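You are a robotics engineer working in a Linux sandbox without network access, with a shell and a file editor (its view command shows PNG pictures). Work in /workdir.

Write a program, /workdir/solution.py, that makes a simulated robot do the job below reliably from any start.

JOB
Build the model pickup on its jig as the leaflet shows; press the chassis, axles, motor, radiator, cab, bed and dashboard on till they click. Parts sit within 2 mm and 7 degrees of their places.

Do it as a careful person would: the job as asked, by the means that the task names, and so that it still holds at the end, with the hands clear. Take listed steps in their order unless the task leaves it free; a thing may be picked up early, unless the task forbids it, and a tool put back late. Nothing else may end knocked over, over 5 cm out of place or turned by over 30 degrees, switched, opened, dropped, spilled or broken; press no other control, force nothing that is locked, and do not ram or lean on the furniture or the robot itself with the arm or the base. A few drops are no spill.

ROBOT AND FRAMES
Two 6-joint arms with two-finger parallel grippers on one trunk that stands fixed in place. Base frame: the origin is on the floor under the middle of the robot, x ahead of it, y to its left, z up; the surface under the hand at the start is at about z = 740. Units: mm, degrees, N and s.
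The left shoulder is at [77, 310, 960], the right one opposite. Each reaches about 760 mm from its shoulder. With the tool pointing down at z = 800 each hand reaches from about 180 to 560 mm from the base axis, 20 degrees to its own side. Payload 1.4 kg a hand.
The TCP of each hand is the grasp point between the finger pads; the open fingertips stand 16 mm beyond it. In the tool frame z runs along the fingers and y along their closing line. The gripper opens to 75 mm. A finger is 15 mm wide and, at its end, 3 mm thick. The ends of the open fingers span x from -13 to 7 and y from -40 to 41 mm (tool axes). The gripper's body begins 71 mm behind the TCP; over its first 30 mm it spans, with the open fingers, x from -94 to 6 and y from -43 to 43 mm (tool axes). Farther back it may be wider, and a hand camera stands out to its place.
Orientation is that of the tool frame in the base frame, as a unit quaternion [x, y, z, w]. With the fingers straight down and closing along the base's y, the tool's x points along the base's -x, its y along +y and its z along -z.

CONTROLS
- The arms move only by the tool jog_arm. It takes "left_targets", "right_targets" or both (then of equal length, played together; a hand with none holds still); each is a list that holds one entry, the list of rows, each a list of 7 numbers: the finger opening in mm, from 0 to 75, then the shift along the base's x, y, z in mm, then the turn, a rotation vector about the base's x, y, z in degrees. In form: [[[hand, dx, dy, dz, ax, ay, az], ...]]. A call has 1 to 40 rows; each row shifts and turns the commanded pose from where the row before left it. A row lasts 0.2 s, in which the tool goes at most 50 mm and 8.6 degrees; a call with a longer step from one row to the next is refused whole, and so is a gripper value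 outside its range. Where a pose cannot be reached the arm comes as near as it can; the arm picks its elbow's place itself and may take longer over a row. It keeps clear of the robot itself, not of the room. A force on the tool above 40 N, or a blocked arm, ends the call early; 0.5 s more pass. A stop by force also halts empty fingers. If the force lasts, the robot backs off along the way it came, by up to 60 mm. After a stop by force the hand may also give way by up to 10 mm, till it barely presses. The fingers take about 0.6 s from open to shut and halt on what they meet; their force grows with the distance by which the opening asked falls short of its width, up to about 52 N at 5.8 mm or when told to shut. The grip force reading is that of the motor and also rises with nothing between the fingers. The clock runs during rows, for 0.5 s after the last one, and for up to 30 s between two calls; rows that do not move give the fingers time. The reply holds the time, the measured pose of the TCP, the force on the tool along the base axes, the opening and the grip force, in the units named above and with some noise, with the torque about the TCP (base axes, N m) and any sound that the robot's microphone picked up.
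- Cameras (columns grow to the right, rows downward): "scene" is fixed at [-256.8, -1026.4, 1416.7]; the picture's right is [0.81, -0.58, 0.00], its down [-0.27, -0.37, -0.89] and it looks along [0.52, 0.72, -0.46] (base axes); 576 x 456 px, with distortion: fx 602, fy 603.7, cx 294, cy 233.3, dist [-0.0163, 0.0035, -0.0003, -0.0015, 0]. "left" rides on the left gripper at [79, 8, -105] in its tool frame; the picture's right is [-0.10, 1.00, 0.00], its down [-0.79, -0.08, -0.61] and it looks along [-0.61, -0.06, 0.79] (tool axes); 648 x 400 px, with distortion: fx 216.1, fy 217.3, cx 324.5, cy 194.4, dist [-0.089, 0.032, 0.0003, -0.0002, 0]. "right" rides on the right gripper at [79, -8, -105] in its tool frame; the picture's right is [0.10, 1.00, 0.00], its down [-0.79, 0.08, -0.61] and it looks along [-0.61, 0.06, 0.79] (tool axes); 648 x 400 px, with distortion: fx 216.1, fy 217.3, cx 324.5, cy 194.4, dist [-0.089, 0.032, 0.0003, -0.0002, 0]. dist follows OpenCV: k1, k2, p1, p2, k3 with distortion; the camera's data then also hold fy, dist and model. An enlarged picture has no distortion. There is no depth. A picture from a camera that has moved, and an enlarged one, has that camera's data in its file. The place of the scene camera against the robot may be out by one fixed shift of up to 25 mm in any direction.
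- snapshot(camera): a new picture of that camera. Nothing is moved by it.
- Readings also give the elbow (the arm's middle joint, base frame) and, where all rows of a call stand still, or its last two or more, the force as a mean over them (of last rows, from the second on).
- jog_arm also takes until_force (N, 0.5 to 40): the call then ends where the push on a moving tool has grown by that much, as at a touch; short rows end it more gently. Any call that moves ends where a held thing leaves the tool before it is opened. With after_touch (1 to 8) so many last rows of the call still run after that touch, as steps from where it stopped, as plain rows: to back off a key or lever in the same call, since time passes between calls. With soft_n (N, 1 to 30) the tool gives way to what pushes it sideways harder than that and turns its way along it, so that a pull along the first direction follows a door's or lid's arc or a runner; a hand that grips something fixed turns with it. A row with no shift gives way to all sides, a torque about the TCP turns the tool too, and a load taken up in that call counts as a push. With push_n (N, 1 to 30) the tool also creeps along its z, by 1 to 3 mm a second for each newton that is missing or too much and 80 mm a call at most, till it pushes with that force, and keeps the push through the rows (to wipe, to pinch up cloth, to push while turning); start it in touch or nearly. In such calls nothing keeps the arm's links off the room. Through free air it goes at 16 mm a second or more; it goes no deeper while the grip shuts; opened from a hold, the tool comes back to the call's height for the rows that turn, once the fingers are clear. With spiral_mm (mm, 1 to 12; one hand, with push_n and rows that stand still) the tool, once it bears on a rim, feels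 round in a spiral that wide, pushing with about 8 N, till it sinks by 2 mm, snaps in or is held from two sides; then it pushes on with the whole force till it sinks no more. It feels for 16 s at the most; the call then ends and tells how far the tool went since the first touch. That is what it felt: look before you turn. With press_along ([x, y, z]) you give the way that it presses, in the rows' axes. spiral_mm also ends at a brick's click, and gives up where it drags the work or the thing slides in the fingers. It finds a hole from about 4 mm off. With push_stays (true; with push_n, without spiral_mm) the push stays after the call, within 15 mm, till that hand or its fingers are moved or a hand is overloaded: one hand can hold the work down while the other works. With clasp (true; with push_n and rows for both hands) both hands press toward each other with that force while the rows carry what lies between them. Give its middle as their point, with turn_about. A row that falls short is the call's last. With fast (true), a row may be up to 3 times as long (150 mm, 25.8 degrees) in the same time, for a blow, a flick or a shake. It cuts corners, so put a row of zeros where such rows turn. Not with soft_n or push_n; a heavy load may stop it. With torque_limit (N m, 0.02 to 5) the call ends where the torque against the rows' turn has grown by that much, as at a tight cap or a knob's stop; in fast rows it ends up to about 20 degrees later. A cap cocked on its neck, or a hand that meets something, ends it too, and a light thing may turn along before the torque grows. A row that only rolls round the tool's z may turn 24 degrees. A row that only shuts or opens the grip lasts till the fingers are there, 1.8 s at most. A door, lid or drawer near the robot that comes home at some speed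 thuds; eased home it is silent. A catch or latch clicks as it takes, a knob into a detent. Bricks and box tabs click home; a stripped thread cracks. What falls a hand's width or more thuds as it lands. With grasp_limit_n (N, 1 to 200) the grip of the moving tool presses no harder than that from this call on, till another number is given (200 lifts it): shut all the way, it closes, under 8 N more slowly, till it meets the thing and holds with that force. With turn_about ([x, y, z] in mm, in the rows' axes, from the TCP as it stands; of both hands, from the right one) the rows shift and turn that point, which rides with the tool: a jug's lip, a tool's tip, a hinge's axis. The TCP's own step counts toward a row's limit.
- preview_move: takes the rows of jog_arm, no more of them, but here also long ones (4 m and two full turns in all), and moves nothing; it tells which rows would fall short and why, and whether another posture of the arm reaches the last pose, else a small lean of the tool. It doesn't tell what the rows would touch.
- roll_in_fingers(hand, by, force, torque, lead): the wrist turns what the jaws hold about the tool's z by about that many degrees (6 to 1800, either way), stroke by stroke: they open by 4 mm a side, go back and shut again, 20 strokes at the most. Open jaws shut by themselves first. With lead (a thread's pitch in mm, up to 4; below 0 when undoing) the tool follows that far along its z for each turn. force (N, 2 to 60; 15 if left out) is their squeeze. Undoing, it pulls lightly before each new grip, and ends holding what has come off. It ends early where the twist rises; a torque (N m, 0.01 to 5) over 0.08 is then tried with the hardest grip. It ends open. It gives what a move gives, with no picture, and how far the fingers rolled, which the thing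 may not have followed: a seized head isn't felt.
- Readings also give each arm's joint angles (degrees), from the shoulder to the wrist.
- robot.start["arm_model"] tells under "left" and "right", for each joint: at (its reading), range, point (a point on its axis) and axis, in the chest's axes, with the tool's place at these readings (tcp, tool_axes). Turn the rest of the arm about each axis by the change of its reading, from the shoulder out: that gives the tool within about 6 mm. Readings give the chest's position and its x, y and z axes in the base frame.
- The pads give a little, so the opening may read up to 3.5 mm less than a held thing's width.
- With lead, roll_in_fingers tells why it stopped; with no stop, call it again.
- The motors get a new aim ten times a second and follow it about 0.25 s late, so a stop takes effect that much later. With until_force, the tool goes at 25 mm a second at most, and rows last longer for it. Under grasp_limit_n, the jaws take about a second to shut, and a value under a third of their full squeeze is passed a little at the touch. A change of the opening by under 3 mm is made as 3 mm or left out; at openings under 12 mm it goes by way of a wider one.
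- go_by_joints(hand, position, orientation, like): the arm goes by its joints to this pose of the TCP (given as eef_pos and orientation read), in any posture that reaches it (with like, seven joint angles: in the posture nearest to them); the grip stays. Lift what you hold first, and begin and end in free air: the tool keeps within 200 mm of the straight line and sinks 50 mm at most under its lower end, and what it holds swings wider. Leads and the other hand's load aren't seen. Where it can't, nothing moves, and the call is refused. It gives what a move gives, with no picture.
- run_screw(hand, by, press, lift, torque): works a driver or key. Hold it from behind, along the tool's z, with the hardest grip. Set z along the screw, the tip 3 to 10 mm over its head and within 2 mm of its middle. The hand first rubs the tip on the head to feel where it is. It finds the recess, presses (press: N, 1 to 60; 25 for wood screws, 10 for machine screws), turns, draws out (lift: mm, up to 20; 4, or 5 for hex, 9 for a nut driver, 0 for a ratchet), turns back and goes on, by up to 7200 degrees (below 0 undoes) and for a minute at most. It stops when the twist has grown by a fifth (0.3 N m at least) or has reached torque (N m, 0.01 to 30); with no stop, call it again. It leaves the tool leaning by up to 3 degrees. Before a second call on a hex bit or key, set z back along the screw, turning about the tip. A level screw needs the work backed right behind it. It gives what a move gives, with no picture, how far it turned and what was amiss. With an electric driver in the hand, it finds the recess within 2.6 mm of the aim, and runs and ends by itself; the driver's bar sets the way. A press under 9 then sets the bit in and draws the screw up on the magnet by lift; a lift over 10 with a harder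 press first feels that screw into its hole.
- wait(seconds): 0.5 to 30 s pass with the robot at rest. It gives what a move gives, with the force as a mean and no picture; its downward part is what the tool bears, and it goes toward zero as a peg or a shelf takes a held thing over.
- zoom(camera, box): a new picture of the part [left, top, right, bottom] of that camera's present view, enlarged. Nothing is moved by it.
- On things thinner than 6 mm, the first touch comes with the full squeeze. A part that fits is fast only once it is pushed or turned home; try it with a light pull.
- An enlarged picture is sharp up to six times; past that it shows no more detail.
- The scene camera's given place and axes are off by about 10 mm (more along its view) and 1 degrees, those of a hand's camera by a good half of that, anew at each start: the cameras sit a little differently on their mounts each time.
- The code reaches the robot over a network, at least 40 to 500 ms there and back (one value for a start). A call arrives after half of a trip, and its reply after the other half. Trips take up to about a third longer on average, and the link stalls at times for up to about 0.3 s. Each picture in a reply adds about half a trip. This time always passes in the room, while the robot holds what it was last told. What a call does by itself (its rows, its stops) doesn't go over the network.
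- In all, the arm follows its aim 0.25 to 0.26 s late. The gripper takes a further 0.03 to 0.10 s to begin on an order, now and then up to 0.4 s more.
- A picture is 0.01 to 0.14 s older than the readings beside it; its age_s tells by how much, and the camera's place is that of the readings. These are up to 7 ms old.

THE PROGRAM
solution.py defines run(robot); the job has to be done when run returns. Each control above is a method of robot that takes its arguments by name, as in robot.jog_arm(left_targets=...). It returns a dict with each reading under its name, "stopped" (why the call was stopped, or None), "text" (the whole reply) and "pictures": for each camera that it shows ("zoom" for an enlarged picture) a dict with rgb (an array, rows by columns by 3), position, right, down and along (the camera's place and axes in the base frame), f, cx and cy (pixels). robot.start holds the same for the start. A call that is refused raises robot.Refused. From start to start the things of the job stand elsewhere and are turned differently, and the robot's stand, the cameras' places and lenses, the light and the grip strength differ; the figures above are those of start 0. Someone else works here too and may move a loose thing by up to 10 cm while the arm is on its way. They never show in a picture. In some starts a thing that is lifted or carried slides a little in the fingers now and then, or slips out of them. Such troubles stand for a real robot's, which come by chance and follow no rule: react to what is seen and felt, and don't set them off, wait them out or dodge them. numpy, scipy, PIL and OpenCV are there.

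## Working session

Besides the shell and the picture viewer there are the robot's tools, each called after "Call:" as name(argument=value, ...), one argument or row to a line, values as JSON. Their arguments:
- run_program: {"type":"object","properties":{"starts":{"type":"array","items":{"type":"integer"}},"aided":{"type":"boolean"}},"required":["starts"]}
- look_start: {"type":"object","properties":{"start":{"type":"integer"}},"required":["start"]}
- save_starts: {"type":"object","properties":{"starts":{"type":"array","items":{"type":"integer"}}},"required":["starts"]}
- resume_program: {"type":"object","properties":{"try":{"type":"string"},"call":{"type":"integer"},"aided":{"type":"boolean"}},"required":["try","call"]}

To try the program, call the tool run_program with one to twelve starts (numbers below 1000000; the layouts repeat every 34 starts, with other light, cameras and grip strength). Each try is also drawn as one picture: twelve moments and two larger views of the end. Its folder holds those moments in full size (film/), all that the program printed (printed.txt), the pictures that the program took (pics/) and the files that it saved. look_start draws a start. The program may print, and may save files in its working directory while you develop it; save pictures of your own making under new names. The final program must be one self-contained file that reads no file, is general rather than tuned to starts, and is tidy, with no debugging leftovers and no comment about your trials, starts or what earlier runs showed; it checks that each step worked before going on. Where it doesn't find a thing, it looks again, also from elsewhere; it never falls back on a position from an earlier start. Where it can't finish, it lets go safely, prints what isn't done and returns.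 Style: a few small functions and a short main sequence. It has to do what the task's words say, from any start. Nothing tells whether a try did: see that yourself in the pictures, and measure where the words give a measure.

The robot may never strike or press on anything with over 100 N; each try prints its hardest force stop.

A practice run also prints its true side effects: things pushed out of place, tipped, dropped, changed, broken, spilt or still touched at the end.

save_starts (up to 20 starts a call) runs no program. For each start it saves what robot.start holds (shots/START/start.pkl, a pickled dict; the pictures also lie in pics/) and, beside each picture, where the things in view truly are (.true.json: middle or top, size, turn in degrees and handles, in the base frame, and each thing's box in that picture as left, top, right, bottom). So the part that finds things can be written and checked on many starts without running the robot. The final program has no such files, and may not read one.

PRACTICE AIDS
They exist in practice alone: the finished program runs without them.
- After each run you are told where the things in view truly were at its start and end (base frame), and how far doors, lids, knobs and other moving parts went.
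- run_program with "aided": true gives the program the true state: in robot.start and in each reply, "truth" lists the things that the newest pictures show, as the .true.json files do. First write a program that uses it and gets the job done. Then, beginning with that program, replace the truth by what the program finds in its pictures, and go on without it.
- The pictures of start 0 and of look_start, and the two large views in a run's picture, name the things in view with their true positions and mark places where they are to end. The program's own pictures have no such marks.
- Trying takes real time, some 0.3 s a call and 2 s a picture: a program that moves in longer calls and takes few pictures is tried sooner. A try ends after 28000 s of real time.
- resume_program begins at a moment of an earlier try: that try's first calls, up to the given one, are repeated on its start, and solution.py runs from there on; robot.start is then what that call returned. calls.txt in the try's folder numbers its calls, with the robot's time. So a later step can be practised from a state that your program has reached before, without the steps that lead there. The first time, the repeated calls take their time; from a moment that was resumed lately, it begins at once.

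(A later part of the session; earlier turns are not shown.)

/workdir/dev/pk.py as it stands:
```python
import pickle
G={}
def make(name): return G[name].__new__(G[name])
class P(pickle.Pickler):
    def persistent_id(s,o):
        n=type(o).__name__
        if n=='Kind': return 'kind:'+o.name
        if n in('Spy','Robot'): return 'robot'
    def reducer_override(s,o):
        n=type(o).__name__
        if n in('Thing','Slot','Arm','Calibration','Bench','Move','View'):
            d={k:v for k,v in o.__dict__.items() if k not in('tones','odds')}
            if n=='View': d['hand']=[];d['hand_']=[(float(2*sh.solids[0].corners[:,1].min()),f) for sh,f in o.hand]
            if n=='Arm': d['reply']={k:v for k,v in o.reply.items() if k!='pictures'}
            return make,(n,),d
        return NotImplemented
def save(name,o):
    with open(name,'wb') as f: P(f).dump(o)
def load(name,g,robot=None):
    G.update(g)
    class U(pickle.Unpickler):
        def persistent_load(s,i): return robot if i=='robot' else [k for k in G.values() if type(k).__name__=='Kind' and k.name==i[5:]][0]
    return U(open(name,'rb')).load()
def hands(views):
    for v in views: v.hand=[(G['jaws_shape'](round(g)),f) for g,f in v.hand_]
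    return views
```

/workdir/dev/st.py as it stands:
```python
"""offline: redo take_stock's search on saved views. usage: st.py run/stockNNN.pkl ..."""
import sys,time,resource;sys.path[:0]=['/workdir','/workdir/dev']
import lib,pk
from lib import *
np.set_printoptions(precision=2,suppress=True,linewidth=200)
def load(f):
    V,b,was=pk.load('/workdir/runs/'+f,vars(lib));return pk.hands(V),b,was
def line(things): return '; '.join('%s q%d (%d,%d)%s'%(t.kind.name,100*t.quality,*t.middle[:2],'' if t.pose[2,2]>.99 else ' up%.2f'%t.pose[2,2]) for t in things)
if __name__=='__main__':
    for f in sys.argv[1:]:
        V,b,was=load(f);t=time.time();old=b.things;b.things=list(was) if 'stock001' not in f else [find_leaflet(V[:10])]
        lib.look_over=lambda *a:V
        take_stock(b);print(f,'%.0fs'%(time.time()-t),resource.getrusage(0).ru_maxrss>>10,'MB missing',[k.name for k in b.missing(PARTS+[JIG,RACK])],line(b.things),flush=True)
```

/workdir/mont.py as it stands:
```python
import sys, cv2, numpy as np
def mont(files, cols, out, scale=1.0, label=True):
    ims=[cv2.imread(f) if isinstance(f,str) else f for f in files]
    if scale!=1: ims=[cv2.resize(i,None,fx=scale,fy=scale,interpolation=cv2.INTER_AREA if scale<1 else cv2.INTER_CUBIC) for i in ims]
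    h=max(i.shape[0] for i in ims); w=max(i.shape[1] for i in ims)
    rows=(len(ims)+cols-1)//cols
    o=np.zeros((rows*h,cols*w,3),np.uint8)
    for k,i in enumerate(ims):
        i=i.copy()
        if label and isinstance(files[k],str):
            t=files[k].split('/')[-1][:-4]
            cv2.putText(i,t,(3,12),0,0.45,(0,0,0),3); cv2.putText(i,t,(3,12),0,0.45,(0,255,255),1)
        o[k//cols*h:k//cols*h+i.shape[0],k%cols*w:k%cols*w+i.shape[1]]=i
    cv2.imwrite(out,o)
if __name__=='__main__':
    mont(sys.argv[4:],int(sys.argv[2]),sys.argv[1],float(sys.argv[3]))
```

```bash
cd /workdir; cat src/11*.py
```

```text
# ---------------------------------------------------------------- planning grips

STAND_OFF, LIFT, REGRIP_COST = 35, 31, 12


def pad_area(shape, tool, width):
    """The smaller of the two areas in which the pads bear on a shape."""
    x, y, z = apply(inv(tool), shape.skin[:, :3]).T
    under = (z < 16) & (z > -13) & (x < 6) & (x > -7 + 0.86 * (z - 16))
    return min(shape.skin[under & (abs(side * y - width / 2) < 0.8), 6].sum() for side in (1, -1))


@lru_cache(None)
def grips_of(kind):
    """All ways to hold a kind of part: the tool's poses in its frame, the widths and the costs."""
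    found = []
    for axis, width, cost, *places in kind.grips:
        frame, hand = pose(rotation=Rotation.align_vectors([axis], [Y])[0].as_matrix()), hand_shape(round(width + 2))
        for place, angle, flip in itertools.product(places, range(0, 360, 10), TWO_WAYS):
            for depth in (17.5, 15, 12.5, 8, 3):
                tool = pose(place) @ frame @ spin(1, angle) @ flip @ pose((1, 0, -depth))
                if room_in(hand, tool, kind.shape.cloud, 1) < 0.3:
                    break
                area = pad_area(kind.shape, tool, width)
                found += [(tool, width, cost + 100 / area)] if area >= 20 else []
    return tuple(map(np.array, zip(*found)))


def lean_of(tools):
    return np.degrees(np.arccos(-tools[..., 2, 2].clip(-1, 1)))


def lean_cost(tools):
    return (lean_of(tools) / 35) ** 2 + (lean_of(tools) / 45) ** 4


@lru_cache(None)
def releases_of(kind):
    """The steady rests of a kind of part; for each of them and each grip, the tool's pose in which to let it go,
    and the cost. A hand that would lean far lets it go tipped or just above the mat, so that it falls into its rest."""
    rests, steadiness = map(np.array, zip(*[rest for k, rest in enumerate(kind.rests) if k == 0 or rest[1] > 13]))
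    grips, steadiness = grips_of(kind)[0], steadiness[:, None]
    tools, tilt = rests[:, None] @ grips, np.linspace(0, np.minimum(0.65 * steadiness, 28), 4)
    tools = pose(rotation=turn(tilt[..., None] * unit(np.cross(Z, tools[..., :3, 2])))) @ tools
    part, hand = (apply(frames, shape.outline)[..., 2].min(-1) for frames, shape in ((tools @ inv(grips), kind.shape), (tools, hand_shape(40))))
    fall = np.maximum(part - hand + 1.5, 0)
    costs = np.where(fall < 7, (60 * fall + 4 * tilt) / steadiness + 20 * tools[..., 2, 1] ** 2, np.inf)
    best = (costs + lean_cost(tools)).argmin(0), *np.indices(costs.shape[1:])
    return rests, moved(tools, (fall - part)[..., None] * Z)[best], costs[best]


class Stage:
    """For some poses of a part and all its grips: the tool's poses, and what they cost each arm."""

    def __init__(self, bench, kind, points, tools, costs=0, way=Z, care=1):
        self.arms, self.shape, self.points, self.tools, self.way = bench.arms, kind.shape, points, tools, way
        self.grips, self.widths, _ = grips_of(kind)
        self.costs, self.openings = np.full((len(tools), len(self.arms), len(self.grips)), np.inf), {}
        costs = costs + care * lean_cost(tools)
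        where, which = np.nonzero((lean_of(tools) < 72) & np.isfinite(costs))
        clear = room_below(hand_shape(40).outline, tools[where, which]) > 1.2
        where, which = where[clear], which[clear]
        for k, arm in enumerate(self.arms):
            margin = np.min([arm.margin(near) for near in self.near(tools[where, which])], 0)
            self.costs[where, k, which] = np.where(margin > 2, costs[where, which] + 5 * np.exp(-margin.clip(0) / 5), np.inf)

    def near(self, tools):
        """The tool's poses at the part, drawn back empty, and lifted with it."""
        return tools, tools @ pose(-STAND_OFF * Z), moved(tools, LIFT * self.way)

    def check(self, where, arm, which):
        """Adds the cost of a lack of room, and finds the opening that leaves most; tells whether that was news."""
        if (where, arm, which) in self.openings:
            return False
        tool, width, part = self.tools[where, which], self.widths[which], inv(self.grips[which])
        at, back, lifted = self.near(tool)
        points = self.points[((self.points - apply(tool, (0, 0, -60))) ** 2).sum(1) < 170 ** 2]
        room = min(*(room_in(hand_shape(round(width)), frame, points, 6) for frame in (at, (at + lifted) / 2, lifted)),
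                   room_in(self.shape, lifted @ part, points, 6), room_at_trunk(self.arms[arm], np.array([at, back, lifted])).min() - 1.5)
        opened, points = (-np.inf, 0), np.r_[points, apply(tool @ part, self.shape.cloud)]
        for opening in sorted({min(OPEN, round(width + 2 * slack)) for slack in (7, 4, 2.5, 1.5)}, reverse=True):
            hand = hand_shape(opening)
            if room > 0.5 and opened[0] < min(room, (opening - width) / 2):
                opened = max(opened, (min(room, *(room_in(hand, frame, points, 6) for frame in (at, (at + back) / 2, back))), opening))
        room = min(opened[0], room_below(hand_shape(max(opened[1], round(width))).outline, tool) + 1.5)
        self.costs[where, arm, which] += 8 * np.exp(-room / 1.5) if room > 0.5 else np.inf
        self.openings[where, arm, which] = opened[1]
        return True

    def check_all(self):
        for entry in np.argwhere(np.isfinite(self.costs)):
            self.check(*entry)


@dataclass
class Move:
    """A part is taken in one pose and left in another; the openings are those of the fingers there."""
    part: Thing
    arm: Arm
    grip: np.ndarray
    width: float
    source: np.ndarray
    target: np.ndarray
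    openings: tuple
    last: bool


def cheapest_route(grip_costs, start, goal, leave=None, take=None):
    """The cost of the cheapest route, and its stops as (stage, pose, arm, grip)."""
    arrival = goal.costs.min(0) + grip_costs
    values, stations = [arrival], []
    for _ in range(3 if leave else 0):
        stations.append((take.costs + values[-1]).min((1, 2)) + REGRIP_COST)
        values.append(np.minimum(arrival, (leave.costs + stations[-1][:, None, None]).min(0) + grip_costs))
    totals = start.costs + values.pop()
    where, *how = np.unravel_index(totals.argmin(), totals.shape)
    route = [(start, where, *how)]
    while stations:
        onward, after = leave.costs[:, how[0], how[1]] + stations.pop(), values.pop()
        if onward.min() >= goal.costs[:, how[0], how[1]].min():
            break
        where = onward.argmin()
        route.append((leave, where, *how))
        how = np.unravel_index((take.costs[where] + after).argmin(), after.shape)
        route.append((take, where, *how))
    return totals.min(), route + [(goal, goal.costs[:, how[0], how[1]].argmin(), *how)]


def checked_route(grip_costs, *stages):
    while True:
        cost, route = cheapest_route(grip_costs, *stages)
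        if cost == np.inf or not any([stage.check(*entry) for stage, *entry in route]):
            return cost, route


def free_spots(bench, part, count=7):
    """Roomy spots on the mat within easy reach, away from the truck."""
    spots = np.array([(x, y, 0.0) for x in range(30, 331, 15) for y in range(-330, 331, 15)])
    room = np.minimum(cKDTree(bench.points(part)[:, :2]).query(spots[:, :2])[0], room_from(bench.model, spots) - 12) - part.kind.shape.radius
    ahead = apply(inv(bench.arms[0].calibration.base), spots)[:, 0]
    worth = np.minimum(room, 60) - 0.1 * abs(ahead - 370) - 100 * (room < 12)
    found = []
    while len(found) < count and worth.max() > -70:
        found.append(spots[worth.argmax()])
        worth[norm(spots - found[-1], axis=1) < 100] = -100
    return np.array(found).reshape(-1, 3)


def on_the_mat(bench, part, points):
    """The stages in which a part is left at free spots of the mat, and taken up there again."""
    kind, places = part.kind, spin(2, np.arange(0, 360, 30), free_spots(bench, part)[:, None]).reshape(-1, 1, 1, 4, 4)
    rests, tools, costs = releases_of(kind)
    leave, take = ((places @ some).reshape(-1, *tools.shape[1:]) for some in (tools, rests[:, None] @ grips_of(kind)[0]))
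    return Stage(bench, kind, points, leave, np.tile(costs, (len(places), 1))), Stage(bench, kind, points, take)


def grip_costs_now(bench, kind):
    """What each grip costs each arm; those like one that failed cost more."""
    grips, _, costs = grips_of(kind)
    costs = np.tile(costs, (len(bench.arms), 1))
    for move in bench.failed_moves:
        if move.part.kind is kind:
            apart = np.min([norm(step_to(alike @ move.grip, grips), axis=1) for alike in kind.turns], 0) / 25
            costs += np.outer([6 if arm is move.arm else 2 for arm in bench.arms], np.exp(-apart ** 2))
    return costs


def first_move(bench, part, route, last):
    (start, first, arm, which), (stage, second, _, _) = route[:2]
    grip = start.grips[which]
    return Move(part, bench.arms[arm], grip, start.widths[which], start.tools[first, which] @ inv(grip), stage.tools[second, which] @ inv(grip),
                (start.openings[first, arm, which], stage.openings[second, arm, which]), last)


def plan(bench, part, slot, without=()):
    """The first move on the cheapest route of a part to a slot, by way of the mat if need be; or None."""
    kind, points = part.kind, bench.points(part, *without)
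    grips, grip_costs = kind.turns[:, None] @ grips_of(kind)[0], grip_costs_now(bench, kind)
    start, goal = Stage(bench, kind, points, part.pose @ grips), Stage(bench, kind, points, slot.place @ grips, way=slot.way, care=2 + slot.clicks)
    cost, route = checked_route(grip_costs, start, goal)
    if cost > REGRIP_COST + 5:
        start.check_all(), goal.check_all()
        cost, route = checked_route(grip_costs, start, goal, *on_the_mat(bench, part, points))
    return first_move(bench, part, route, len(route) == 2) if cost < np.inf else None


def plan_aside(bench, part):
    """A move of a part to a free spot of the mat, or None."""
    kind, points = part.kind, bench.points(part)
    start = Stage(bench, kind, points, part.pose @ kind.turns[:, None] @ grips_of(kind)[0])
    start.check_all()
    cost, route = checked_route(grip_costs_now(bench, kind), start, on_the_mat(bench, part, points)[0])
    return first_move(bench, part, route, False) if cost < np.inf else None


def plan_put_back(bench, move):
    """The tool's pose in which to leave a part after a move has failed: held as it was found, at a roomy spot on the mat."""
    arm, points = move.arm, bench.points(move.part)
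    lying = moved(move.source, -np.r_[move.source[:2, 3], apply(move.source, move.part.kind.shape.outline)[:, 2].min()])
    spots = np.r_[free_spots(bench, move.part), [move.source[:3, 3] * (1, 1, 0)]]
    frames = (spin(2, np.arange(0, 360, 30), spots[:, None]) @ lying).reshape(-1, 4, 4)

    def room(frame):
        tool = frame @ move.grip
        return min(room_in(move.part.kind.shape, frame, points, 15), room_in(hand_shape(move.openings[0]), tool, points, 15),
                   room_at_trunk(arm, tool), arm.margin(tool), arm.margin(moved(tool, LIFT * Z)))

    return max(frames, key=room) @ move.grip


def plan_press(bench, slot):
    """An arm, and the pose in which its shut fingertips touch the part in a slot."""
    yaw, lean = np.array(list(itertools.product(range(-165, 181, 15), range(-30, 41, 10)))).T
    tools, hand, points = tool_down((0, 0, 0), yaw, lean), hand_shape(0), bench.points()
    tips = apply(tools, hand.corners[hand.corners[:, 2] > 15])
    reach = ((tips - tips.mean(1, keepdims=True)) @ slot.way).min(1, keepdims=True)
    tools = moved(tools, apply(slot.place, slot.spot) - tips.mean(1) - reach * slot.way)
    margins = np.array([np.minimum(arm.margin(tools), arm.margin(moved(tools, 25 * slot.way))) for arm in bench.arms])
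    costs = np.where(margins > 2, 5 * np.exp(-margins.clip(0) / 5) + (lean / 20) ** 2, np.inf)
    for k in np.flatnonzero(np.isfinite(costs).any(0)):
        room = min(room_in(hand, moved(tools[k], height * slot.way), points, 5) for height in (5, 15, 25))
        costs[:, k] += 8 * np.exp(-room / 1.5) if room > 1 else np.inf
    if costs.min() == np.inf:
        raise Mishap("no finger gets at it")
    arm, k = np.unravel_index(costs.argmin(), costs.shape)
    return bench.arms[arm], tools[k]
```

```bash
cd /workdir; cat src/12*.py
```

```text
# ---------------------------------------------------------------- looking closely

def close_up(arm, view, shape, frame):
    """An enlarged picture of a shape, from where the view was just taken."""
    return arm.enlarge(view, view.pixels(apply(frame, shape.outline + 8 * unit(shape.outline - shape.middle))))


def look_closely(bench, thing, count):
    """Wide and enlarged pictures of a thing from so many sides, taken by the nearer arm if it can."""
    wide, close = [], []
    for arm in sorted(bench.arms, key=lambda arm: norm(apply(arm.calibration.base, shoulder(arm.side)) - thing.middle)):
        for distance in (140, 200):
            tools = bench.vantages(arm, [thing.middle], distance + thing.kind.shape.radius) if len(wide) < count else ()
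            for _ in range(count - len(wide) if len(tools) else 0):
                view = bench.go_and_look(arm, tools, thing.samples, wide, bench.around(thing))
                if view:
                    wide.append(view)
                    close.append(close_up(arm, view, thing.kind.shape, thing.pose))
    return wide + close


def inspect(bench, thing, count=2):
    """Makes sure how a thing lies, also if it has shifted a little; tells whether it is there."""
    kind = thing.kind
    others = [other for other in bench.things if other is not thing and (other.kind, kind) != (RACK, WHEEL)]
    for _ in range(3):
        views, middle, reach = look_closely(bench, thing, count), thing.middle[:2].round(), 50 + round(kind.shape.radius)
        space = Space(views, middle - reach, middle + reach)
        wanted = space.unexplained(others) & (norm(space.places - middle, axis=-1) < 40)
        guesses = [thing.pose] + [guess for _, guess in space.guesses(kind, wanted, 3)]
        guesses += [stepped(kind.shape, guess, np.r_[0, 0, 0, 180 * Z]) for guess in guesses if kind is not WHEEL]
        found = [examine(kind, guess, views, bench.around(thing), count) for guess in guesses]
        best = max(found, key=lambda one: one.evidence - 99 * any(clash(one, other) for other in others))
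        if best.quality < FAIR:
            return False
        shift, thing.pose, thing.quality = norm(best.middle - thing.middle), best.pose, best.quality
        if shift < 8:
            return True
    return False


def locate(bench, kind, near):
    """The thing of a kind, not yet built in, that lies nearest to a place. It has just been seen closely."""
    for _ in range(5):
        things = [thing for thing in bench.all_of(kind) if not thing.built_in]
        if not things:
            take_stock(bench)
            continue
        thing = min(things, key=lambda thing: norm(thing.middle - near))
        if inspect(bench, thing, 2 if thing.loose else 4):
            return thing
        bench.things.remove(thing)
        look_around(bench, thing.middle)
    raise Mishap(f"no {kind.name} is to be seen")


def in_axes(frame, *sigmas):
    """A doubt given along a frame's axes, in those of the world."""
    axes = np.kron(np.eye(2), frame[:3, :3])
    return axes @ doubt(*sigmas) @ axes.T


def fit_here(bench, arm, view, thing, spread):
    """Fits a thing to an enlargement of the view just taken; gives its pose and the share of its edges found."""
    close = close_up(arm, view, thing.kind.shape, thing.pose)
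    return fit(thing.kind.shape, thing.pose, [close], spread, bench.around(thing))[::2]


def see_load(bench, arm, view, sigmas, slip):
    """Finds the load in the fingers, with doubts along the tool's axes. Its pose there is taken over if it
    has changed by more than the slip, in mm or in two degrees."""
    load, shape = arm.load, arm.load.kind.shape
    load.pose = arm.tool @ arm.held
    views = [close_up(arm, view, shape, load.pose)]
    frame, _, support = fit(shape, load.pose, views, in_axes(arm.tool, *sigmas), bench.around(load))
    wider, _, wider_support = fit(shape, load.pose, views, in_axes(arm.tool, 4, 0.5, 4, 1, 10, 1), bench.around(load))
    if wider_support > support + 0.06:
        frame, support = wider, wider_support
    if support < POOR:
        raise Mishap("it has shifted in the fingers")
    step = step_to(load.pose @ pose(shape.middle), frame @ pose(shape.middle))
    if max(norm(step[:3]), norm(step[3:]) / 2) > slip:
        arm.hold(load, inv(arm.tool) @ frame)


def fit_truck(bench, guess, views, reach):
    """Fits the jig with all that is on it, flat on the mat; gives its pose and the share of its edges found."""
    truck = bench.truck
    group = Group([(thing.kind.shape, inv(truck[0].pose) @ thing.pose) for thing in truck])
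    return fit(group, guess, views, doubt(reach, reach, 0.05, 0.02, 0.02, reach / 2), bench.around(*truck))[::2]


def see_truck(bench, arm, view, slot):
    """Makes sure that the jig still stands where it stood, or follows it if it has slid a little.
    The chassis hides too much of the bare jig for that."""
    if slot.kind is CHASSIS:
        return
    close = arm.enlarge(view, view.pixels(apply(slot.place, 60 * np.array([X, Y, -X, -Y]))))
    frame, support = fit_truck(bench, slot.jig.pose, [close], 2)
    if support < POOR:
        bench.truck_lost = True
        raise Mishap("the jig has moved")
    trust = 1 if norm(step_to(slot.place, frame @ slot.on_jig)[:3]) > 1 else 0.5
    bench.move_truck(moved(slot.jig.pose, trust * step_to(slot.jig.pose, frame)))


def find_truck(bench):
    """Finds the jig anew, with the parts on it."""
    jig = bench.truck[0]
    low, high = jig.middle[:2].round() - 220, jig.middle[:2].round() + 220
    views = look_over(bench, low, high, 3, ())
    space = Space(views, low, high)
    guesses = [jig.pose] + [guess @ flip for _, guess in space.guesses(JIG, space.seen, 3) for flip in TWO_WAYS]
    fits = [fit_truck(bench, guess, best_views(views, Thing(JIG, guess).samples, 4), 4) for guess in guesses]
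    frame, support = max(fits, key=lambda found: np.nan_to_num(found[1]))
    if not support > FAIR:
        raise Mishap("the jig is not to be seen")
    bench.move_truck(frame)
    bench.move_truck(fit_truck(bench, jig.pose, look_closely(bench, jig, 4), 1)[0])
    bench.truck_lost = False


# ---------------------------------------------------------------- handling parts

SLIDING = 1.5, 0.2, 1.5, 0.3, 3, 0.3


def let_go(arm, opening):
    """Opens the fingers and draws them back."""
    if arm.load:
        arm.release()
    arm.grip(opening)
    arm.straight(arm.tool @ pose(-STAND_OFF * Z), stride=10)


def pick(bench, move):
    """Takes a part up."""
    arm, part = move.arm, move.part
    part.pose, arm.opening = move.source, move.openings[0]
    bench.travel(arm, part.pose @ move.grip @ pose(-STAND_OFF * Z))
    frame, support = fit_here(bench, arm, arm.look(), part, doubt(1, 1, 0.3, 0.5, 0.5, 1))
    if support < POOR or norm(frame[:3, 3] - part.pose[:3, 3]) > 3:
        raise Mishap("it is no longer where it was")
    part.pose, tool = frame, frame @ move.grip
    try:
        arm.straight(tool @ pose(-5 * Z), stride=8, rest=2)
        if not arm.creep(tool, -tool[:3, 2], 1, 1.2):
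            raise Mishap("the fingers met something")
        arm.grip(0)
        if abs(arm.gap - move.width + 1) > 3:
            raise Mishap("the fingers did not close on it as they should")
        arm.hold(part, moved(pose(), step_to(pose(), inv(arm.tool) @ tool) * (1, 0, 1, 0, 1, 0)) @ inv(move.grip))
        see_load(bench, arm, arm.look(), (0.4, 0.8, 0.4, 0.7, 0.7, 1), 0)
    except Mishap:
        let_go(arm, move.openings[0])
        raise
    arm.straight(moved(arm.tool, LIFT * Z))


def set_down(bench, arm, tool, opening):
    """Leaves the load on the mat, with the tool in about a pose."""
    part = arm.load
    bench.travel(arm, moved(tool, LIFT * Z))
    try:
        see_load(bench, arm, arm.look(), SLIDING, 1.5)
    except Mishap:
        tool = moved(tool, 5 * Z)
    else:
        tool = moved(tool, -min(room_below(part.kind.shape.outline, tool @ arm.held), room_below(hand_shape(opening).outline, tool) - 1) * Z)
    arm.straight(moved(tool, 5 * Z), stride=8, rest=2)
    arm.creep(tool, Z, 2, 1.2)
    let_go(arm, opening)
    part.pose = settled(part.kind, part.pose)


def settled(kind, frame):
    """The pose in which a part comes to rest when it is let go in this one."""
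    rests = np.array([rest for rest, _ in kind.rests])[:, None] @ kind.turns
    up = max(rests[..., 2, :3].reshape(-1, 3), key=lambda up: up @ frame[2, :3])
    frame = stepped(kind.shape, frame, np.r_[0, 0, 0, Rotation.align_vectors([Z], [frame[:3, :3] @ up])[0].as_rotvec(degrees=True)])
    return moved(frame, -room_below(kind.shape.outline, frame) * Z)


class Push:
    """A push against a slot's way, from the tool's present pose. It is to bring a point that rides with the tool to a goal."""

    def __init__(self, arm, slot, rider, goal):
        self.arm, self.slot, self.rider, self.goal = arm, slot, rider, goal
        self.lead, self.clicks, self.force = arm.lead, arm.clicks, 0
        self.end = moved(arm.tool, -self.height * slot.way)

    @property
    def off(self):
        return apply(self.arm.tool, self.rider) - self.goal

    @property
    def height(self):
        """How far there is to go; the readings tell less by what the links bend."""
        return self.off @ self.slot.way + FLEX * self.force

    def aim(self, height, force=0, stride=8, sway=(0 * Z,)):
        """Aims so that the tool, held up at a height, pushes with a force, while it sways through some offsets."""
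        postures = self.arm.joints(moved(self.end, (height - FLEX * force) * self.slot.way + np.array(sway))) + self.lead
        self.arm.through([self.arm.pushing(q, -force * self.slot.way, self.goal) for q in postures], stride=stride)
        self.force = force
        self.slot.clicked |= self.slot.clicks and self.arm.clicks > self.clicks

    def seek(self, tips):
        """Rubs a part over the tips of its pegs, steering it toward them; tells whether it slid on."""
        way, force = self.slot.way, self.slot.forces[0]
        circle = self.slot.around(np.arange(9) * 60) * np.c_[[0.5, 1, 1, 1, 1, 1, 1, 0.5, 0]]
        self.aim(tips - 1.5, stride=2)
        self.aim(tips - 1.5, force, stride=4)
        for radius in (3, 4) if way[2] > 0.5 else (2.5, 3, 3.5, 4, 4.5):
            if tips - 2.7 < self.height < tips + 3:
                self.end = moved(self.end, -0.8 * (self.off - way * (self.off @ way)))
                self.aim(tips - 1.5, force, 6, radius * circle)
        return self.height <= tips - 2.7

    def press(self):
        """Pushes harder step by step, till the part clicks or has gone as far as it can."""
        for force in self.slot.forces[1:]:
            if not self.slot.clicked and norm(self.arm.force) < 35 and self.height > -3:
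                self.aim(min(self.height, 3), force)

    def ease(self):
        self.arm.straight(moved(self.arm.tool, FLEX * self.force * self.slot.way))


def enter(arm, slot, target):
    """Brings the load from before its slot onto the pegs and presses it home; tells whether it went on."""
    def tool_at(height):
        return moved(target, height * slot.way) @ inv(arm.held)

    arm.straight(tool_at(LIFT - 4), stride=5)
    arm.creep(tool_at(LIFT - 8), slot.way, 1, 2)
    arm.look()
    arm.creep(tool_at(slot.depth + 2), slot.way, 0.55, 2)
    push = Push(arm, slot, arm.held[:3, 3], target[:3, 3])
    entered = push.seek(slot.depth)
    if entered:
        push.press()
    push.ease()
    if not entered:
        arm.straight(tool_at(LIFT), stride=8)
    return entered


def mount(bench, slot, move):
    """Puts the load into its slot."""
    arm, turned = move.arm, inv(slot.place) @ move.target
    bench.travel(arm, moved(move.target, LIFT * slot.way) @ inv(arm.held))
    for k, offset in enumerate(np.r_[np.zeros((2, 3)), slot.around(np.arange(6) * 140)]):
        view = arm.look()
        see_load(bench, arm, view, SLIDING, 0 if k else 1.5)
        see_truck(bench, arm, view, slot)
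        slid = step_to(pose(), arm.held @ move.grip)
        if norm(slid[:3]) > 5 or norm(slid[3:]) > 10:
            raise Mishap("it has slid in the fingers")
        if enter(arm, slot, moved(slot.place @ turned, offset)):
            let_go(arm, move.openings[1])
            slot.part = move.part
            return
    bench.truck_lost = True
    raise Mishap("it does not go onto its pegs")


def press_home(bench, slot):
    """Presses the part in a slot with the shut fingertips."""
    arm, tool = plan_press(bench, slot)
    if abs(arm.tool[2, 3] - tool[2, 3]) < 60:
        bench.travel(arm, moved(arm.tool, 30 * Z))
    arm.opening = 0
    bench.travel(arm, moved(tool, 25 * slot.way))
    arm.look()
    arm.straight(moved(tool, 12 * slot.way), stride=8)
    arm.creep(moved(tool, 7 * slot.way), slot.way, 1.5, 2)
    spot = apply(slot.place, slot.spot)
    push = Push(arm, slot, apply(inv(tool), spot), spot)
    push.aim(-1, stride=3)
    push.press()
    push.ease()
    slot.presses += 1
    arm.straight(moved(tool, 25 * slot.way), stride=10)


def height_in(bench, slot):
    """How far the part in a slot stands proud. If it is out of the slot, it counts as loose again."""
    part, along = slot.part, abs(slot.way)
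    spread = doubt(*(0.4 + 2 * along), 1.5, 1.5, 1.5)
    arm = min(bench.arms, key=lambda arm: norm(arm.tool[:3, 3] - part.middle))
    frame, support = part.pose, 0
    if norm(arm.tool[:3, 3] - part.middle) < 120:
        view = arm.look()
        see_truck(bench, arm, view, slot)
        part.pose = slot.place
        frame, support = fit_here(bench, arm, view, part, spread)
    step = step_to(part.pose, frame)
    if not (support > FAIR and norm(step[:3]) < 1.3):
        views = look_closely(bench, part, 3)
        frame, _, support = fit(part.kind.shape, part.pose, views[len(views) // 2:], spread + doubt(1.5, 1.5, 1.5, 3, 3, 3), bench.around(part))
        step = step_to(part.pose, frame)
    height = step[:3] @ slot.way
    tilt = norm(np.cross(step[3:], slot.way) if part.kind is WHEEL else step[3:])
    if support < POOR or height > slot.depth - 1.5 or norm(step[:3] - height * slot.way) > 2.5 or tilt > 10:
        slot.part, part.pose, part.built_in = None, frame, False
        raise Mishap("it is not in its place")
    return height


# ---------------------------------------------------------------- the job

def carry(bench, move, slot=None):
    """Makes a move, into the slot if one is given. If it fails, the part is put back."""
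    arm = move.arm
    try:
        pick(bench, move)
        if slot:
            mount(bench, slot, move)
        else:
            set_down(bench, arm, move.target @ move.grip, move.openings[1])
    except Mishap:
        bench.failed_moves.append(move)
        if arm.load:
            set_down(bench, arm, plan_put_back(bench, move), move.openings[0])
        raise


def set_aside(bench, part):
    """Moves a loose part to a free spot; tells whether there was a way to."""
    move = inspect(bench, part) and plan_aside(bench, part)
    if move:
        carry(bench, move)
    return bool(move)


def clear_site(bench):
    """Sets aside the parts that the truck would shut in before it is their turn."""
    for part in [thing for thing in bench.things if thing.loose]:
        earlier = bench.model[:[slot.kind for slot in bench.slots].index(part.kind)]
        if room_from(earlier, apply(part.pose, part.kind.shape.outline)).min() < 18:
            attempt(set_aside, bench, part)


def make_room(bench, part, slot):
    """Sets aside a loose part that stands in the way of another, or of its slot."""
    def distance(other):
        return min(room_from([other], thing.samples).min() for thing in (part, Thing(part.kind, slot.place)))

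    near = sorted((other for other in bench.things if other.loose and other is not part and distance(other) < 130), key=distance)
    needed = next((near[:k + 1] for k in range(len(near)) if plan(bench, part, slot, near[:k + 1])), [])
    if not any(set_aside(bench, other) for other in reversed(needed)):
        raise Mishap("the fingers find no way to take it")


def advance(bench, slot):
    """Does the next thing that it takes to fill a slot; tells whether its part is home."""
    if bench.truck_lost:
        find_truck(bench)
    elif slot.part is None:
        part = locate(bench, slot.kind, slot.place[:3, 3])
        move = plan(bench, part, slot)
        if move:
            carry(bench, move, slot if move.last else None)
        else:
            make_room(bench, part, slot)
    else:
        slot.part.pose = slot.place
        slot.part.built_in = slot.clicked or height_in(bench, slot) < 1.4 and (not slot.clicks or slot.presses >= 3)
        if slot.part.built_in:
            return True
        press_home(bench, slot)
    return False


def attempt(step, bench, subject):
    """Takes a step with a part or a slot, and tells of a mishap."""
    try:
        return step(bench, subject)
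    except Mishap as mishap:
        print(f"{subject.kind.name}: {mishap}")


def fill(bench, slot):
    """Gets a part home in a slot, coping with what goes wrong on the way; tells whether it is."""
    return any(attempt(advance, bench, slot) for _ in range(16))


def build(bench):
    """Builds the pickup; gives the slots that are not filled."""
    take_stock(bench, get_bearings(bench))
    jig = locate(bench, JIG, 0)
    jig.pose = settled(JIG, jig.pose)
    bench.slots = leaflet_steps(jig)
    clear_site(bench)
    for k, slot in enumerate(bench.slots):
        if not fill(bench, slot):
            return bench.slots[k:]
    return [slot for slot in bench.slots if not fill(bench, slot)]


def run(robot):
    bench = Bench([Arm(robot, "right"), Arm(robot, "left")])
    try:
        undone = ", ".join(slot.kind.name for slot in build(bench))
        print(f"Not built in: {undone}." if undone else "The pickup is built.")
        for arm in bench.arms:
            bench.park(arm)
    except Mishap as mishap:
        print(f"The pickup is not built: {mishap}.")
```

```bash
cd /workdir; cat dev/h.py; cat dev/tum.py; cat dev/ed.py; ls runs | tail -8; cat dev/arg.json
```

```text
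import sys,time,json,traceback,os
sys.path.insert(0,'/workdir/dev')
import pk
np.set_printoptions(precision=1,suppress=True,linewidth=250)
ARG=json.load(open('/workdir/dev/arg.json'))
def LOG(*a):
    with open('log.txt','a') as f: print(*a,file=f)
def odd(r): return [l for l in r['text'].splitlines() if not l.startswith(('left_','right_','clock','chest','left joints','right joints','stops so far'))]
class Spy:
    def __init__(s,robot): s.r=robot;s.start=robot.start;s.Refused=robot.Refused;s.n=0;s.clock=0
    def __getattr__(s,k):
        f=getattr(s.r,k)
        def g(*a,**kw):
            s.n+=1
            try: r=f(*a,**kw)
            except s.Refused as e: LOG('  !! refused',s.n,k,str(e)[:200]);raise
            s.clock=r.get('clock',s.clock)
            o=[l for l in odd(r) if k not in('snapshot','zoom') or 'heard' in l]
            if o and o!=['heard: snap']: LOG('  !!',s.n,k,sys._getframe(4).f_code.co_name,' | '.join(o)[:330])
            return r
        return g
def overlay(view,things,gamma=0.75,col=(0,255,0)):
    im=(255*(view.rgb[...,::-1]/255)**gamma).astype(np.uint8).copy()
    for k,(shape,frame) in enumerate(things):
        e=shape.seen_edges(apply(inv(frame),view.camera[:3,3]));P=apply(frame,e[:,:3])
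        ok=in_sight(view,P,[t for j,t in enumerate(things) if j!=k]);T=e[:,4:7]@frame[:3,:3].T*e[:,3:4]*0.22
        for a,b in zip(view.pixels(P-T)[ok],view.pixels(P+T)[ok]):
            cv2.line(im,tuple((a*16).round().astype(int).tolist()),tuple((b*16).round().astype(int).tolist()),col,1,cv2.LINE_AA,4)
    return np.ascontiguousarray(im[::-1,::-1])
SHOTS=[0]
def show(tag,views,things,text='',keep=None):
    os.makedirs('o',exist_ok=True);name='%03d_%s'%(SHOTS[0],tag.replace(' ','_'));SHOTS[0]+=1
    for k,view in enumerate(views):
        im=overlay(view,things)
        for c,w in(((0,0,0),3),((0,255,255),1)): cv2.putText(im,name+' '+text,(3,14),0,.5,c,w)
        cv2.imwrite('o/%s_%d.jpg'%(name,k),im)
    pk.save('o/'+name+'.pkl',(views,[f for _,f in things],keep));return SHOTS[0]-1
def kind_of(shape): return ([k for k in [JIG,RACK,LEAFLET]+PARTS if k.shape is shape]+[JIG])[0]
def describe(T): return '%d/%d'%(round(np.degrees(np.arctan2(-T[1,0],-T[0,0]))),round(np.degrees(np.arccos(-T[2,2].clip(-1,1)))))
def wrap(name,owner=None):
    def deco(f):
        old=getattr(owner,name) if owner else globals()[name]
        def new(*a,**k): return f(old,*a,**k)
        setattr(owner,name,new) if owner else globals().__setitem__(name,new)
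    return deco
LAST={}
def caller(skip=('new','_','fit_here','fit_truck','<genexpr>','<listcomp>')):
    f=sys._getframe(1)
    while f.f_code.co_name in skip: f=f.f_back
    return f.f_code.co_name
@wrap('fit')
def _(old,shape,guess,views,spread,around=()):
    r=old(shape,guess,views,spread,around);who=caller()
    if who=='see_load' and spread[:3,:3].trace()>30 and not r[2]>LAST['q']+.06: return r
    LAST['q']=r[2]
    if who!='examine':
        d=step_to(guess@pose(shape.middle),r[0]@pose(shape.middle));t='q%.2f %s'%(r[2],d.round(1))+(' at slot %s'%step_to(LAST['slot'].place,r[0]@LAST['slot'].on_jig)[:2] if who=='see_truck' else '')
        n=show(who+'_'+kind_of(shape).name,views,[(shape,r[0])],t,(guess,spread,[(kind_of(s),f) for s,f in around]));LOG('    fit',n,who,t,'' if views[0].sure else 'UNSURE')
    return r
@wrap('look_closely')
def _(old,*a): LAST['close']=old(*a);return LAST['close']
@wrap('look_over')
def _(old,*a): LAST['over']=old(*a);return LAST['over']
@wrap('inspect')
def _(old,bench,part,*a):
    was=part.pose;t=time.time();r=old(bench,part,*a);V=LAST['close']
    n=show('inspect_'+part.kind.name,V[len(V)//2:],[(part.kind.shape,part.pose)],'q%.2f'%part.quality,(V,bench.things,bench.things.index(part),was))
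    LOG('  inspect',n,part.kind.name,r,'q%.2f'%part.quality,part.middle,'up%.2f'%part.pose[2,2],step_to(was,part.pose).round(1),'%d views %.0fs'%(len(V)//2,time.time()-t),'' if all(v.sure for v in V) else 'UNSURE');return r
def stock(old,bench,*a):
    t=time.time();was=list(bench.things);old(bench,*a);SHOTS[0]+=1;pk.save('stock%03d.pkl'%SHOTS[0],(LAST.pop('over'),bench,was))
    LOG('  stock',SHOTS[0],old.__name__,'%.0fs'%(time.time()-t),'missing',[k.name for k in bench.missing(PARTS)],'clutter',len(bench.clutter),'; '.join('%s q%d (%d,%d)%s'%(t.kind.name,100*t.quality,*t.middle[:2],'' if t.pose[2,2]>.99 else ' up%.2f'%t.pose[2,2]) for t in bench.things if t not in was))
wrap('take_stock')(stock);wrap('look_around')(stock)
@wrap('find_leaflet')
def _(old,views):
    t=old(views);pk.save('bearings.pkl',views);LOG('  bearings',len(views),'views; leaflet',t and (t.pose[:3,3],turn_of(t.pose),round(t.quality,2)));return t
@wrap('plan')
def _(old,bench,part,*a):
    t=time.time();m=old(bench,part,*a)
    LOG('  plan',part.kind.name,'NONE' if m is None else '%s w%.1f o%s %s>%s %s m%.0f,%.0f'%(m.arm.name,m.width,[round(o-m.width) for o in m.openings],describe(m.source@m.grip),describe(m.target@m.grip),'last' if m.last else 'regrip %s'%m.target[:2,3],m.arm.margin(m.source@m.grip),m.arm.margin(m.target@m.grip)),'%.1fs'%(time.time()-t));return m
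@wrap('plan_aside')
def _(old,bench,part):
    m=old(bench,part);LOG('  aside',part.kind.name,'NONE' if m is None else '%s w%.1f %s>%s %s'%(m.arm.name,m.width,describe(m.source@m.grip),describe(m.target@m.grip),m.target[:2,3]));return m
@wrap('set_aside')
def _(old,b,part):
    LAST['b']=b
    try: return old(b,part)
    except Mishap as e: LOG('  MISHAP aside',b.arms[0].robot.n,e);raise
@wrap('creep',Arm)
def _(old,a,goal,way,*tol):
    n=a.robot.n;r=old(a,goal,way,*tol);LOG('    creep',caller(),a.robot.n-n,step_to(goal,a.tool)[:3],r)
    if not r or a.robot.n-n>5: LOG('\n'.join(RING[-2-(a.robot.n-n):]))
    return r
@wrap('aim',Push)
def _(old,p,depth,force=0,*a,**k):
    old(p,depth,force,*a,**k);LAST.setdefault('push',[]).append('F%d:%.1f/%.0f%s(%.1f,%.1f)'%(force,p.height,p.arm.force@p.slot.way,'*'*p.slot.clicked,*np.delete(p.off,abs(p.slot.way).argmax())))
    if ARG.get('peek') and p.arm.load: peek(p.arm,p.slot)
def peek(a,slot):
    v=a.look();b=LAST['b'];L=a.load;L.pose=a.tool@a.held;c=a.enlarge(v,v.pixels(apply(slot.place,40*np.array([X,Y,-X,-Y]))))
    n=show('peek',[c],[(L.kind.shape,L.pose)]+[(t.kind.shape,t.pose) for t in b.truck],str(step_to(slot.place,L.pose)[:3]));LOG('      peek',n,step_to(slot.place,L.pose)[:3],'lead',a.lead.round(2))
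@wrap('ease',Push)
def _(old,p): old(p);LOG('    push',caller(),p.arm.robot.n,' '.join(LAST.pop('push')))
@wrap('pick')
def _(old,b,m): old(b,m);LOG('    picked',m.arm.robot.n,'gap',m.arm.gap,'held',step_to(pose(),m.arm.held@m.grip))
@wrap('advance')
def _(old,b,slot):
    LAST['slot']=slot;LAST['b']=b;a=b.arms[0];pk.save('s%04d.pkl'%a.robot.n,(b,LAST['slots'],a.robot.n,SHOTS[0]))
    try: return old(b,slot)
    except Mishap as e:
        LOG('  MISHAP',a.robot.n,e,[f.name for f in traceback.extract_tb(e.__traceback__) if f.name not in('_','new')][1:]);LAST['bad']=LAST.get('bad',0)+1
        if LAST['bad']>ARG.get('bad',5): LOG('GIVE UP');raise SystemExit
        raise
@wrap('fill')
def _(old,b,slot):
    a=b.arms[0];k=LAST['slots'].index(slot)
    if k>ARG.get('last',99): raise Mishap('dev stop')
    if not slot.clicked: LOG('STEP',k,slot.kind.name,'call',a.robot.n,'clock %.0f real %.0f'%(a.robot.clock,time.time()-LAST['t']))
    return old(b,slot)
@wrap('leaflet_steps')
def _(old,jig): LAST['slots']=old(jig);LOG('jig',jig.pose[:3,3],turn_of(jig.pose));return LAST['slots']
@wrap('run')
def _(old,robot):
    robot=Spy(robot);LAST['t']=time.time()
    if not ARG.get('state'): old(robot)
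    else:
        b,slots,robot.n,SHOTS[0]=pk.load('/workdir/runs/'+ARG['state'],globals(),robot);LAST['slots']=b.slots=slots
        exec(ARG.get('do',''),globals(),dict(b=b,slots=slots))
        try: print(all(fill(b,s) for s in slots if not s.part or s is [t for t in slots if t.part][-1]) and ARG.get('final') and [fill(b,s) for s in slots])
        except Mishap as e: print(e)
    import resource;LOG('END call',robot.n,'clock %.0f real %.0f cpu %.0f MB %.0f'%(robot.clock,time.time()-LAST['t'],time.process_time(),resource.getrusage(0).ru_maxrss/1024))
RING=[]
@wrap('play',Arm)
def _(old,a,aims,**o):
    t=a.robot.clock;r=old(a,aims,**o);RING.append('      %d %s rows %d dt %.1f aim %s lead %s off %s F %s'%(a.robot.n,caller(('new','_','through','straight')),len(aims),a.robot.clock-t,joints_for(a.side,a.aim).round(1),np.array2string(a.lead,precision=2),step_to(a.aim,a.reading)[:3],a.force));del RING[:-9];return r
"""free search on saved inspects: tum.py RUN/o/NNN_inspect*.pkl ..."""
import sys,glob;sys.path[:0]=['/workdir','/workdir/dev']
from st import *
from mont import mont
src=open('dev/h.py').read();exec(src[src.index('def overlay'):src.index('SHOTS=')])
ims=[]
for f in [f for a in sys.argv[1:] for f in sorted(glob.glob('runs/'+a))]:
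    _,_,(V,things,k,was)=pk.load(f,vars(lib));V=pk.hands(V);th=things[k];kind=th.kind;others=[o for o in things if o is not th and (o.kind,kind)!=(RACK,WHEEL)]
    wide=[v for v in V if v.dist.any()];around=[(o.kind.shape,o.pose) for o in things if o is not th];mid=apply(was,kind.shape.middle)
    aspects(kind);t=time.time();G=tumbled_guesses(kind,wide,mid,others,[was]);t1=time.time()-t;R=[]
    for g in G:
        vs=best_views(V,Thing(kind,g).samples,4);fr,_,sup=fit(kind.shape,g,vs,doubt(1.5,1.5,1.5,*[100/kind.shape.radius]*3),around)
        R.append(Thing(kind,fr,np.nan_to_num(sup)+.3*(paint_support(kind.shape,fr,vs,around)-.6)))
    off=lambda p:min((norm(d[:3]).round(1),norm(d[3:]).round()) for d in step_to(th.pose@kind.turns@pose(kind.shape.middle),p@pose(kind.shape.middle)) if norm(d[3:])<=norm(step_to(th.pose@kind.turns,p)[:,3:],axis=1).min()+1e-6)
    print(f[9:-4],'q%.2f'%th.quality,'%.1fs'%t1,' | '.join('q%.2f z%.0f up%.2f %g/%g'%(r.quality,r.middle[2],r.pose[2,2],*off(r.pose)) for r in R),flush=True)
    b=max(R,key=lambda r:r.quality)
    for v in wide[:2]:
        c=v.pixels(b.middle);h=int(max(45,1.3*kind.shape.radius*v.focal[0]/norm(v.camera[:3,3]-b.middle)));s=150/h
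        z=View({'rgb':cv2.warpAffine(v.rgb,np.array([[s,0,150-s*c[0]],[0,s,150-s*c[1]]]),(300,300),flags=cv2.INTER_CUBIC),'f':v.focal[0]*s,'fy':v.focal[1]*s,'cx':150+s*(v.centre[0]-c[0]),'cy':150+s*(v.centre[1]-c[1]),'dist':v.dist},v.camera)
        ims.append(overlay(z,[(kind.shape,b.pose)]))
mont(ims[:16],4,'/tmp/a.png')
def edit(p,*pairs):
    p='/workdir/'+p;s=open(p).read()
    for a,b in pairs:
        if isinstance(a,tuple):
            i=s.index(a[0]);j=s.index(a[1],i) if a[1] else len(s);s=s[:i]+b+s[j:]
        else:
            assert s.count(a)==1,(p,a,s.count(a));s=s.replace(a,b)
    open(p,'w').write(s)
040_start51
041_start41
042_start35
042_start36
042_start41
042_start42
042_start44
042_start51
{"bad":6}
```

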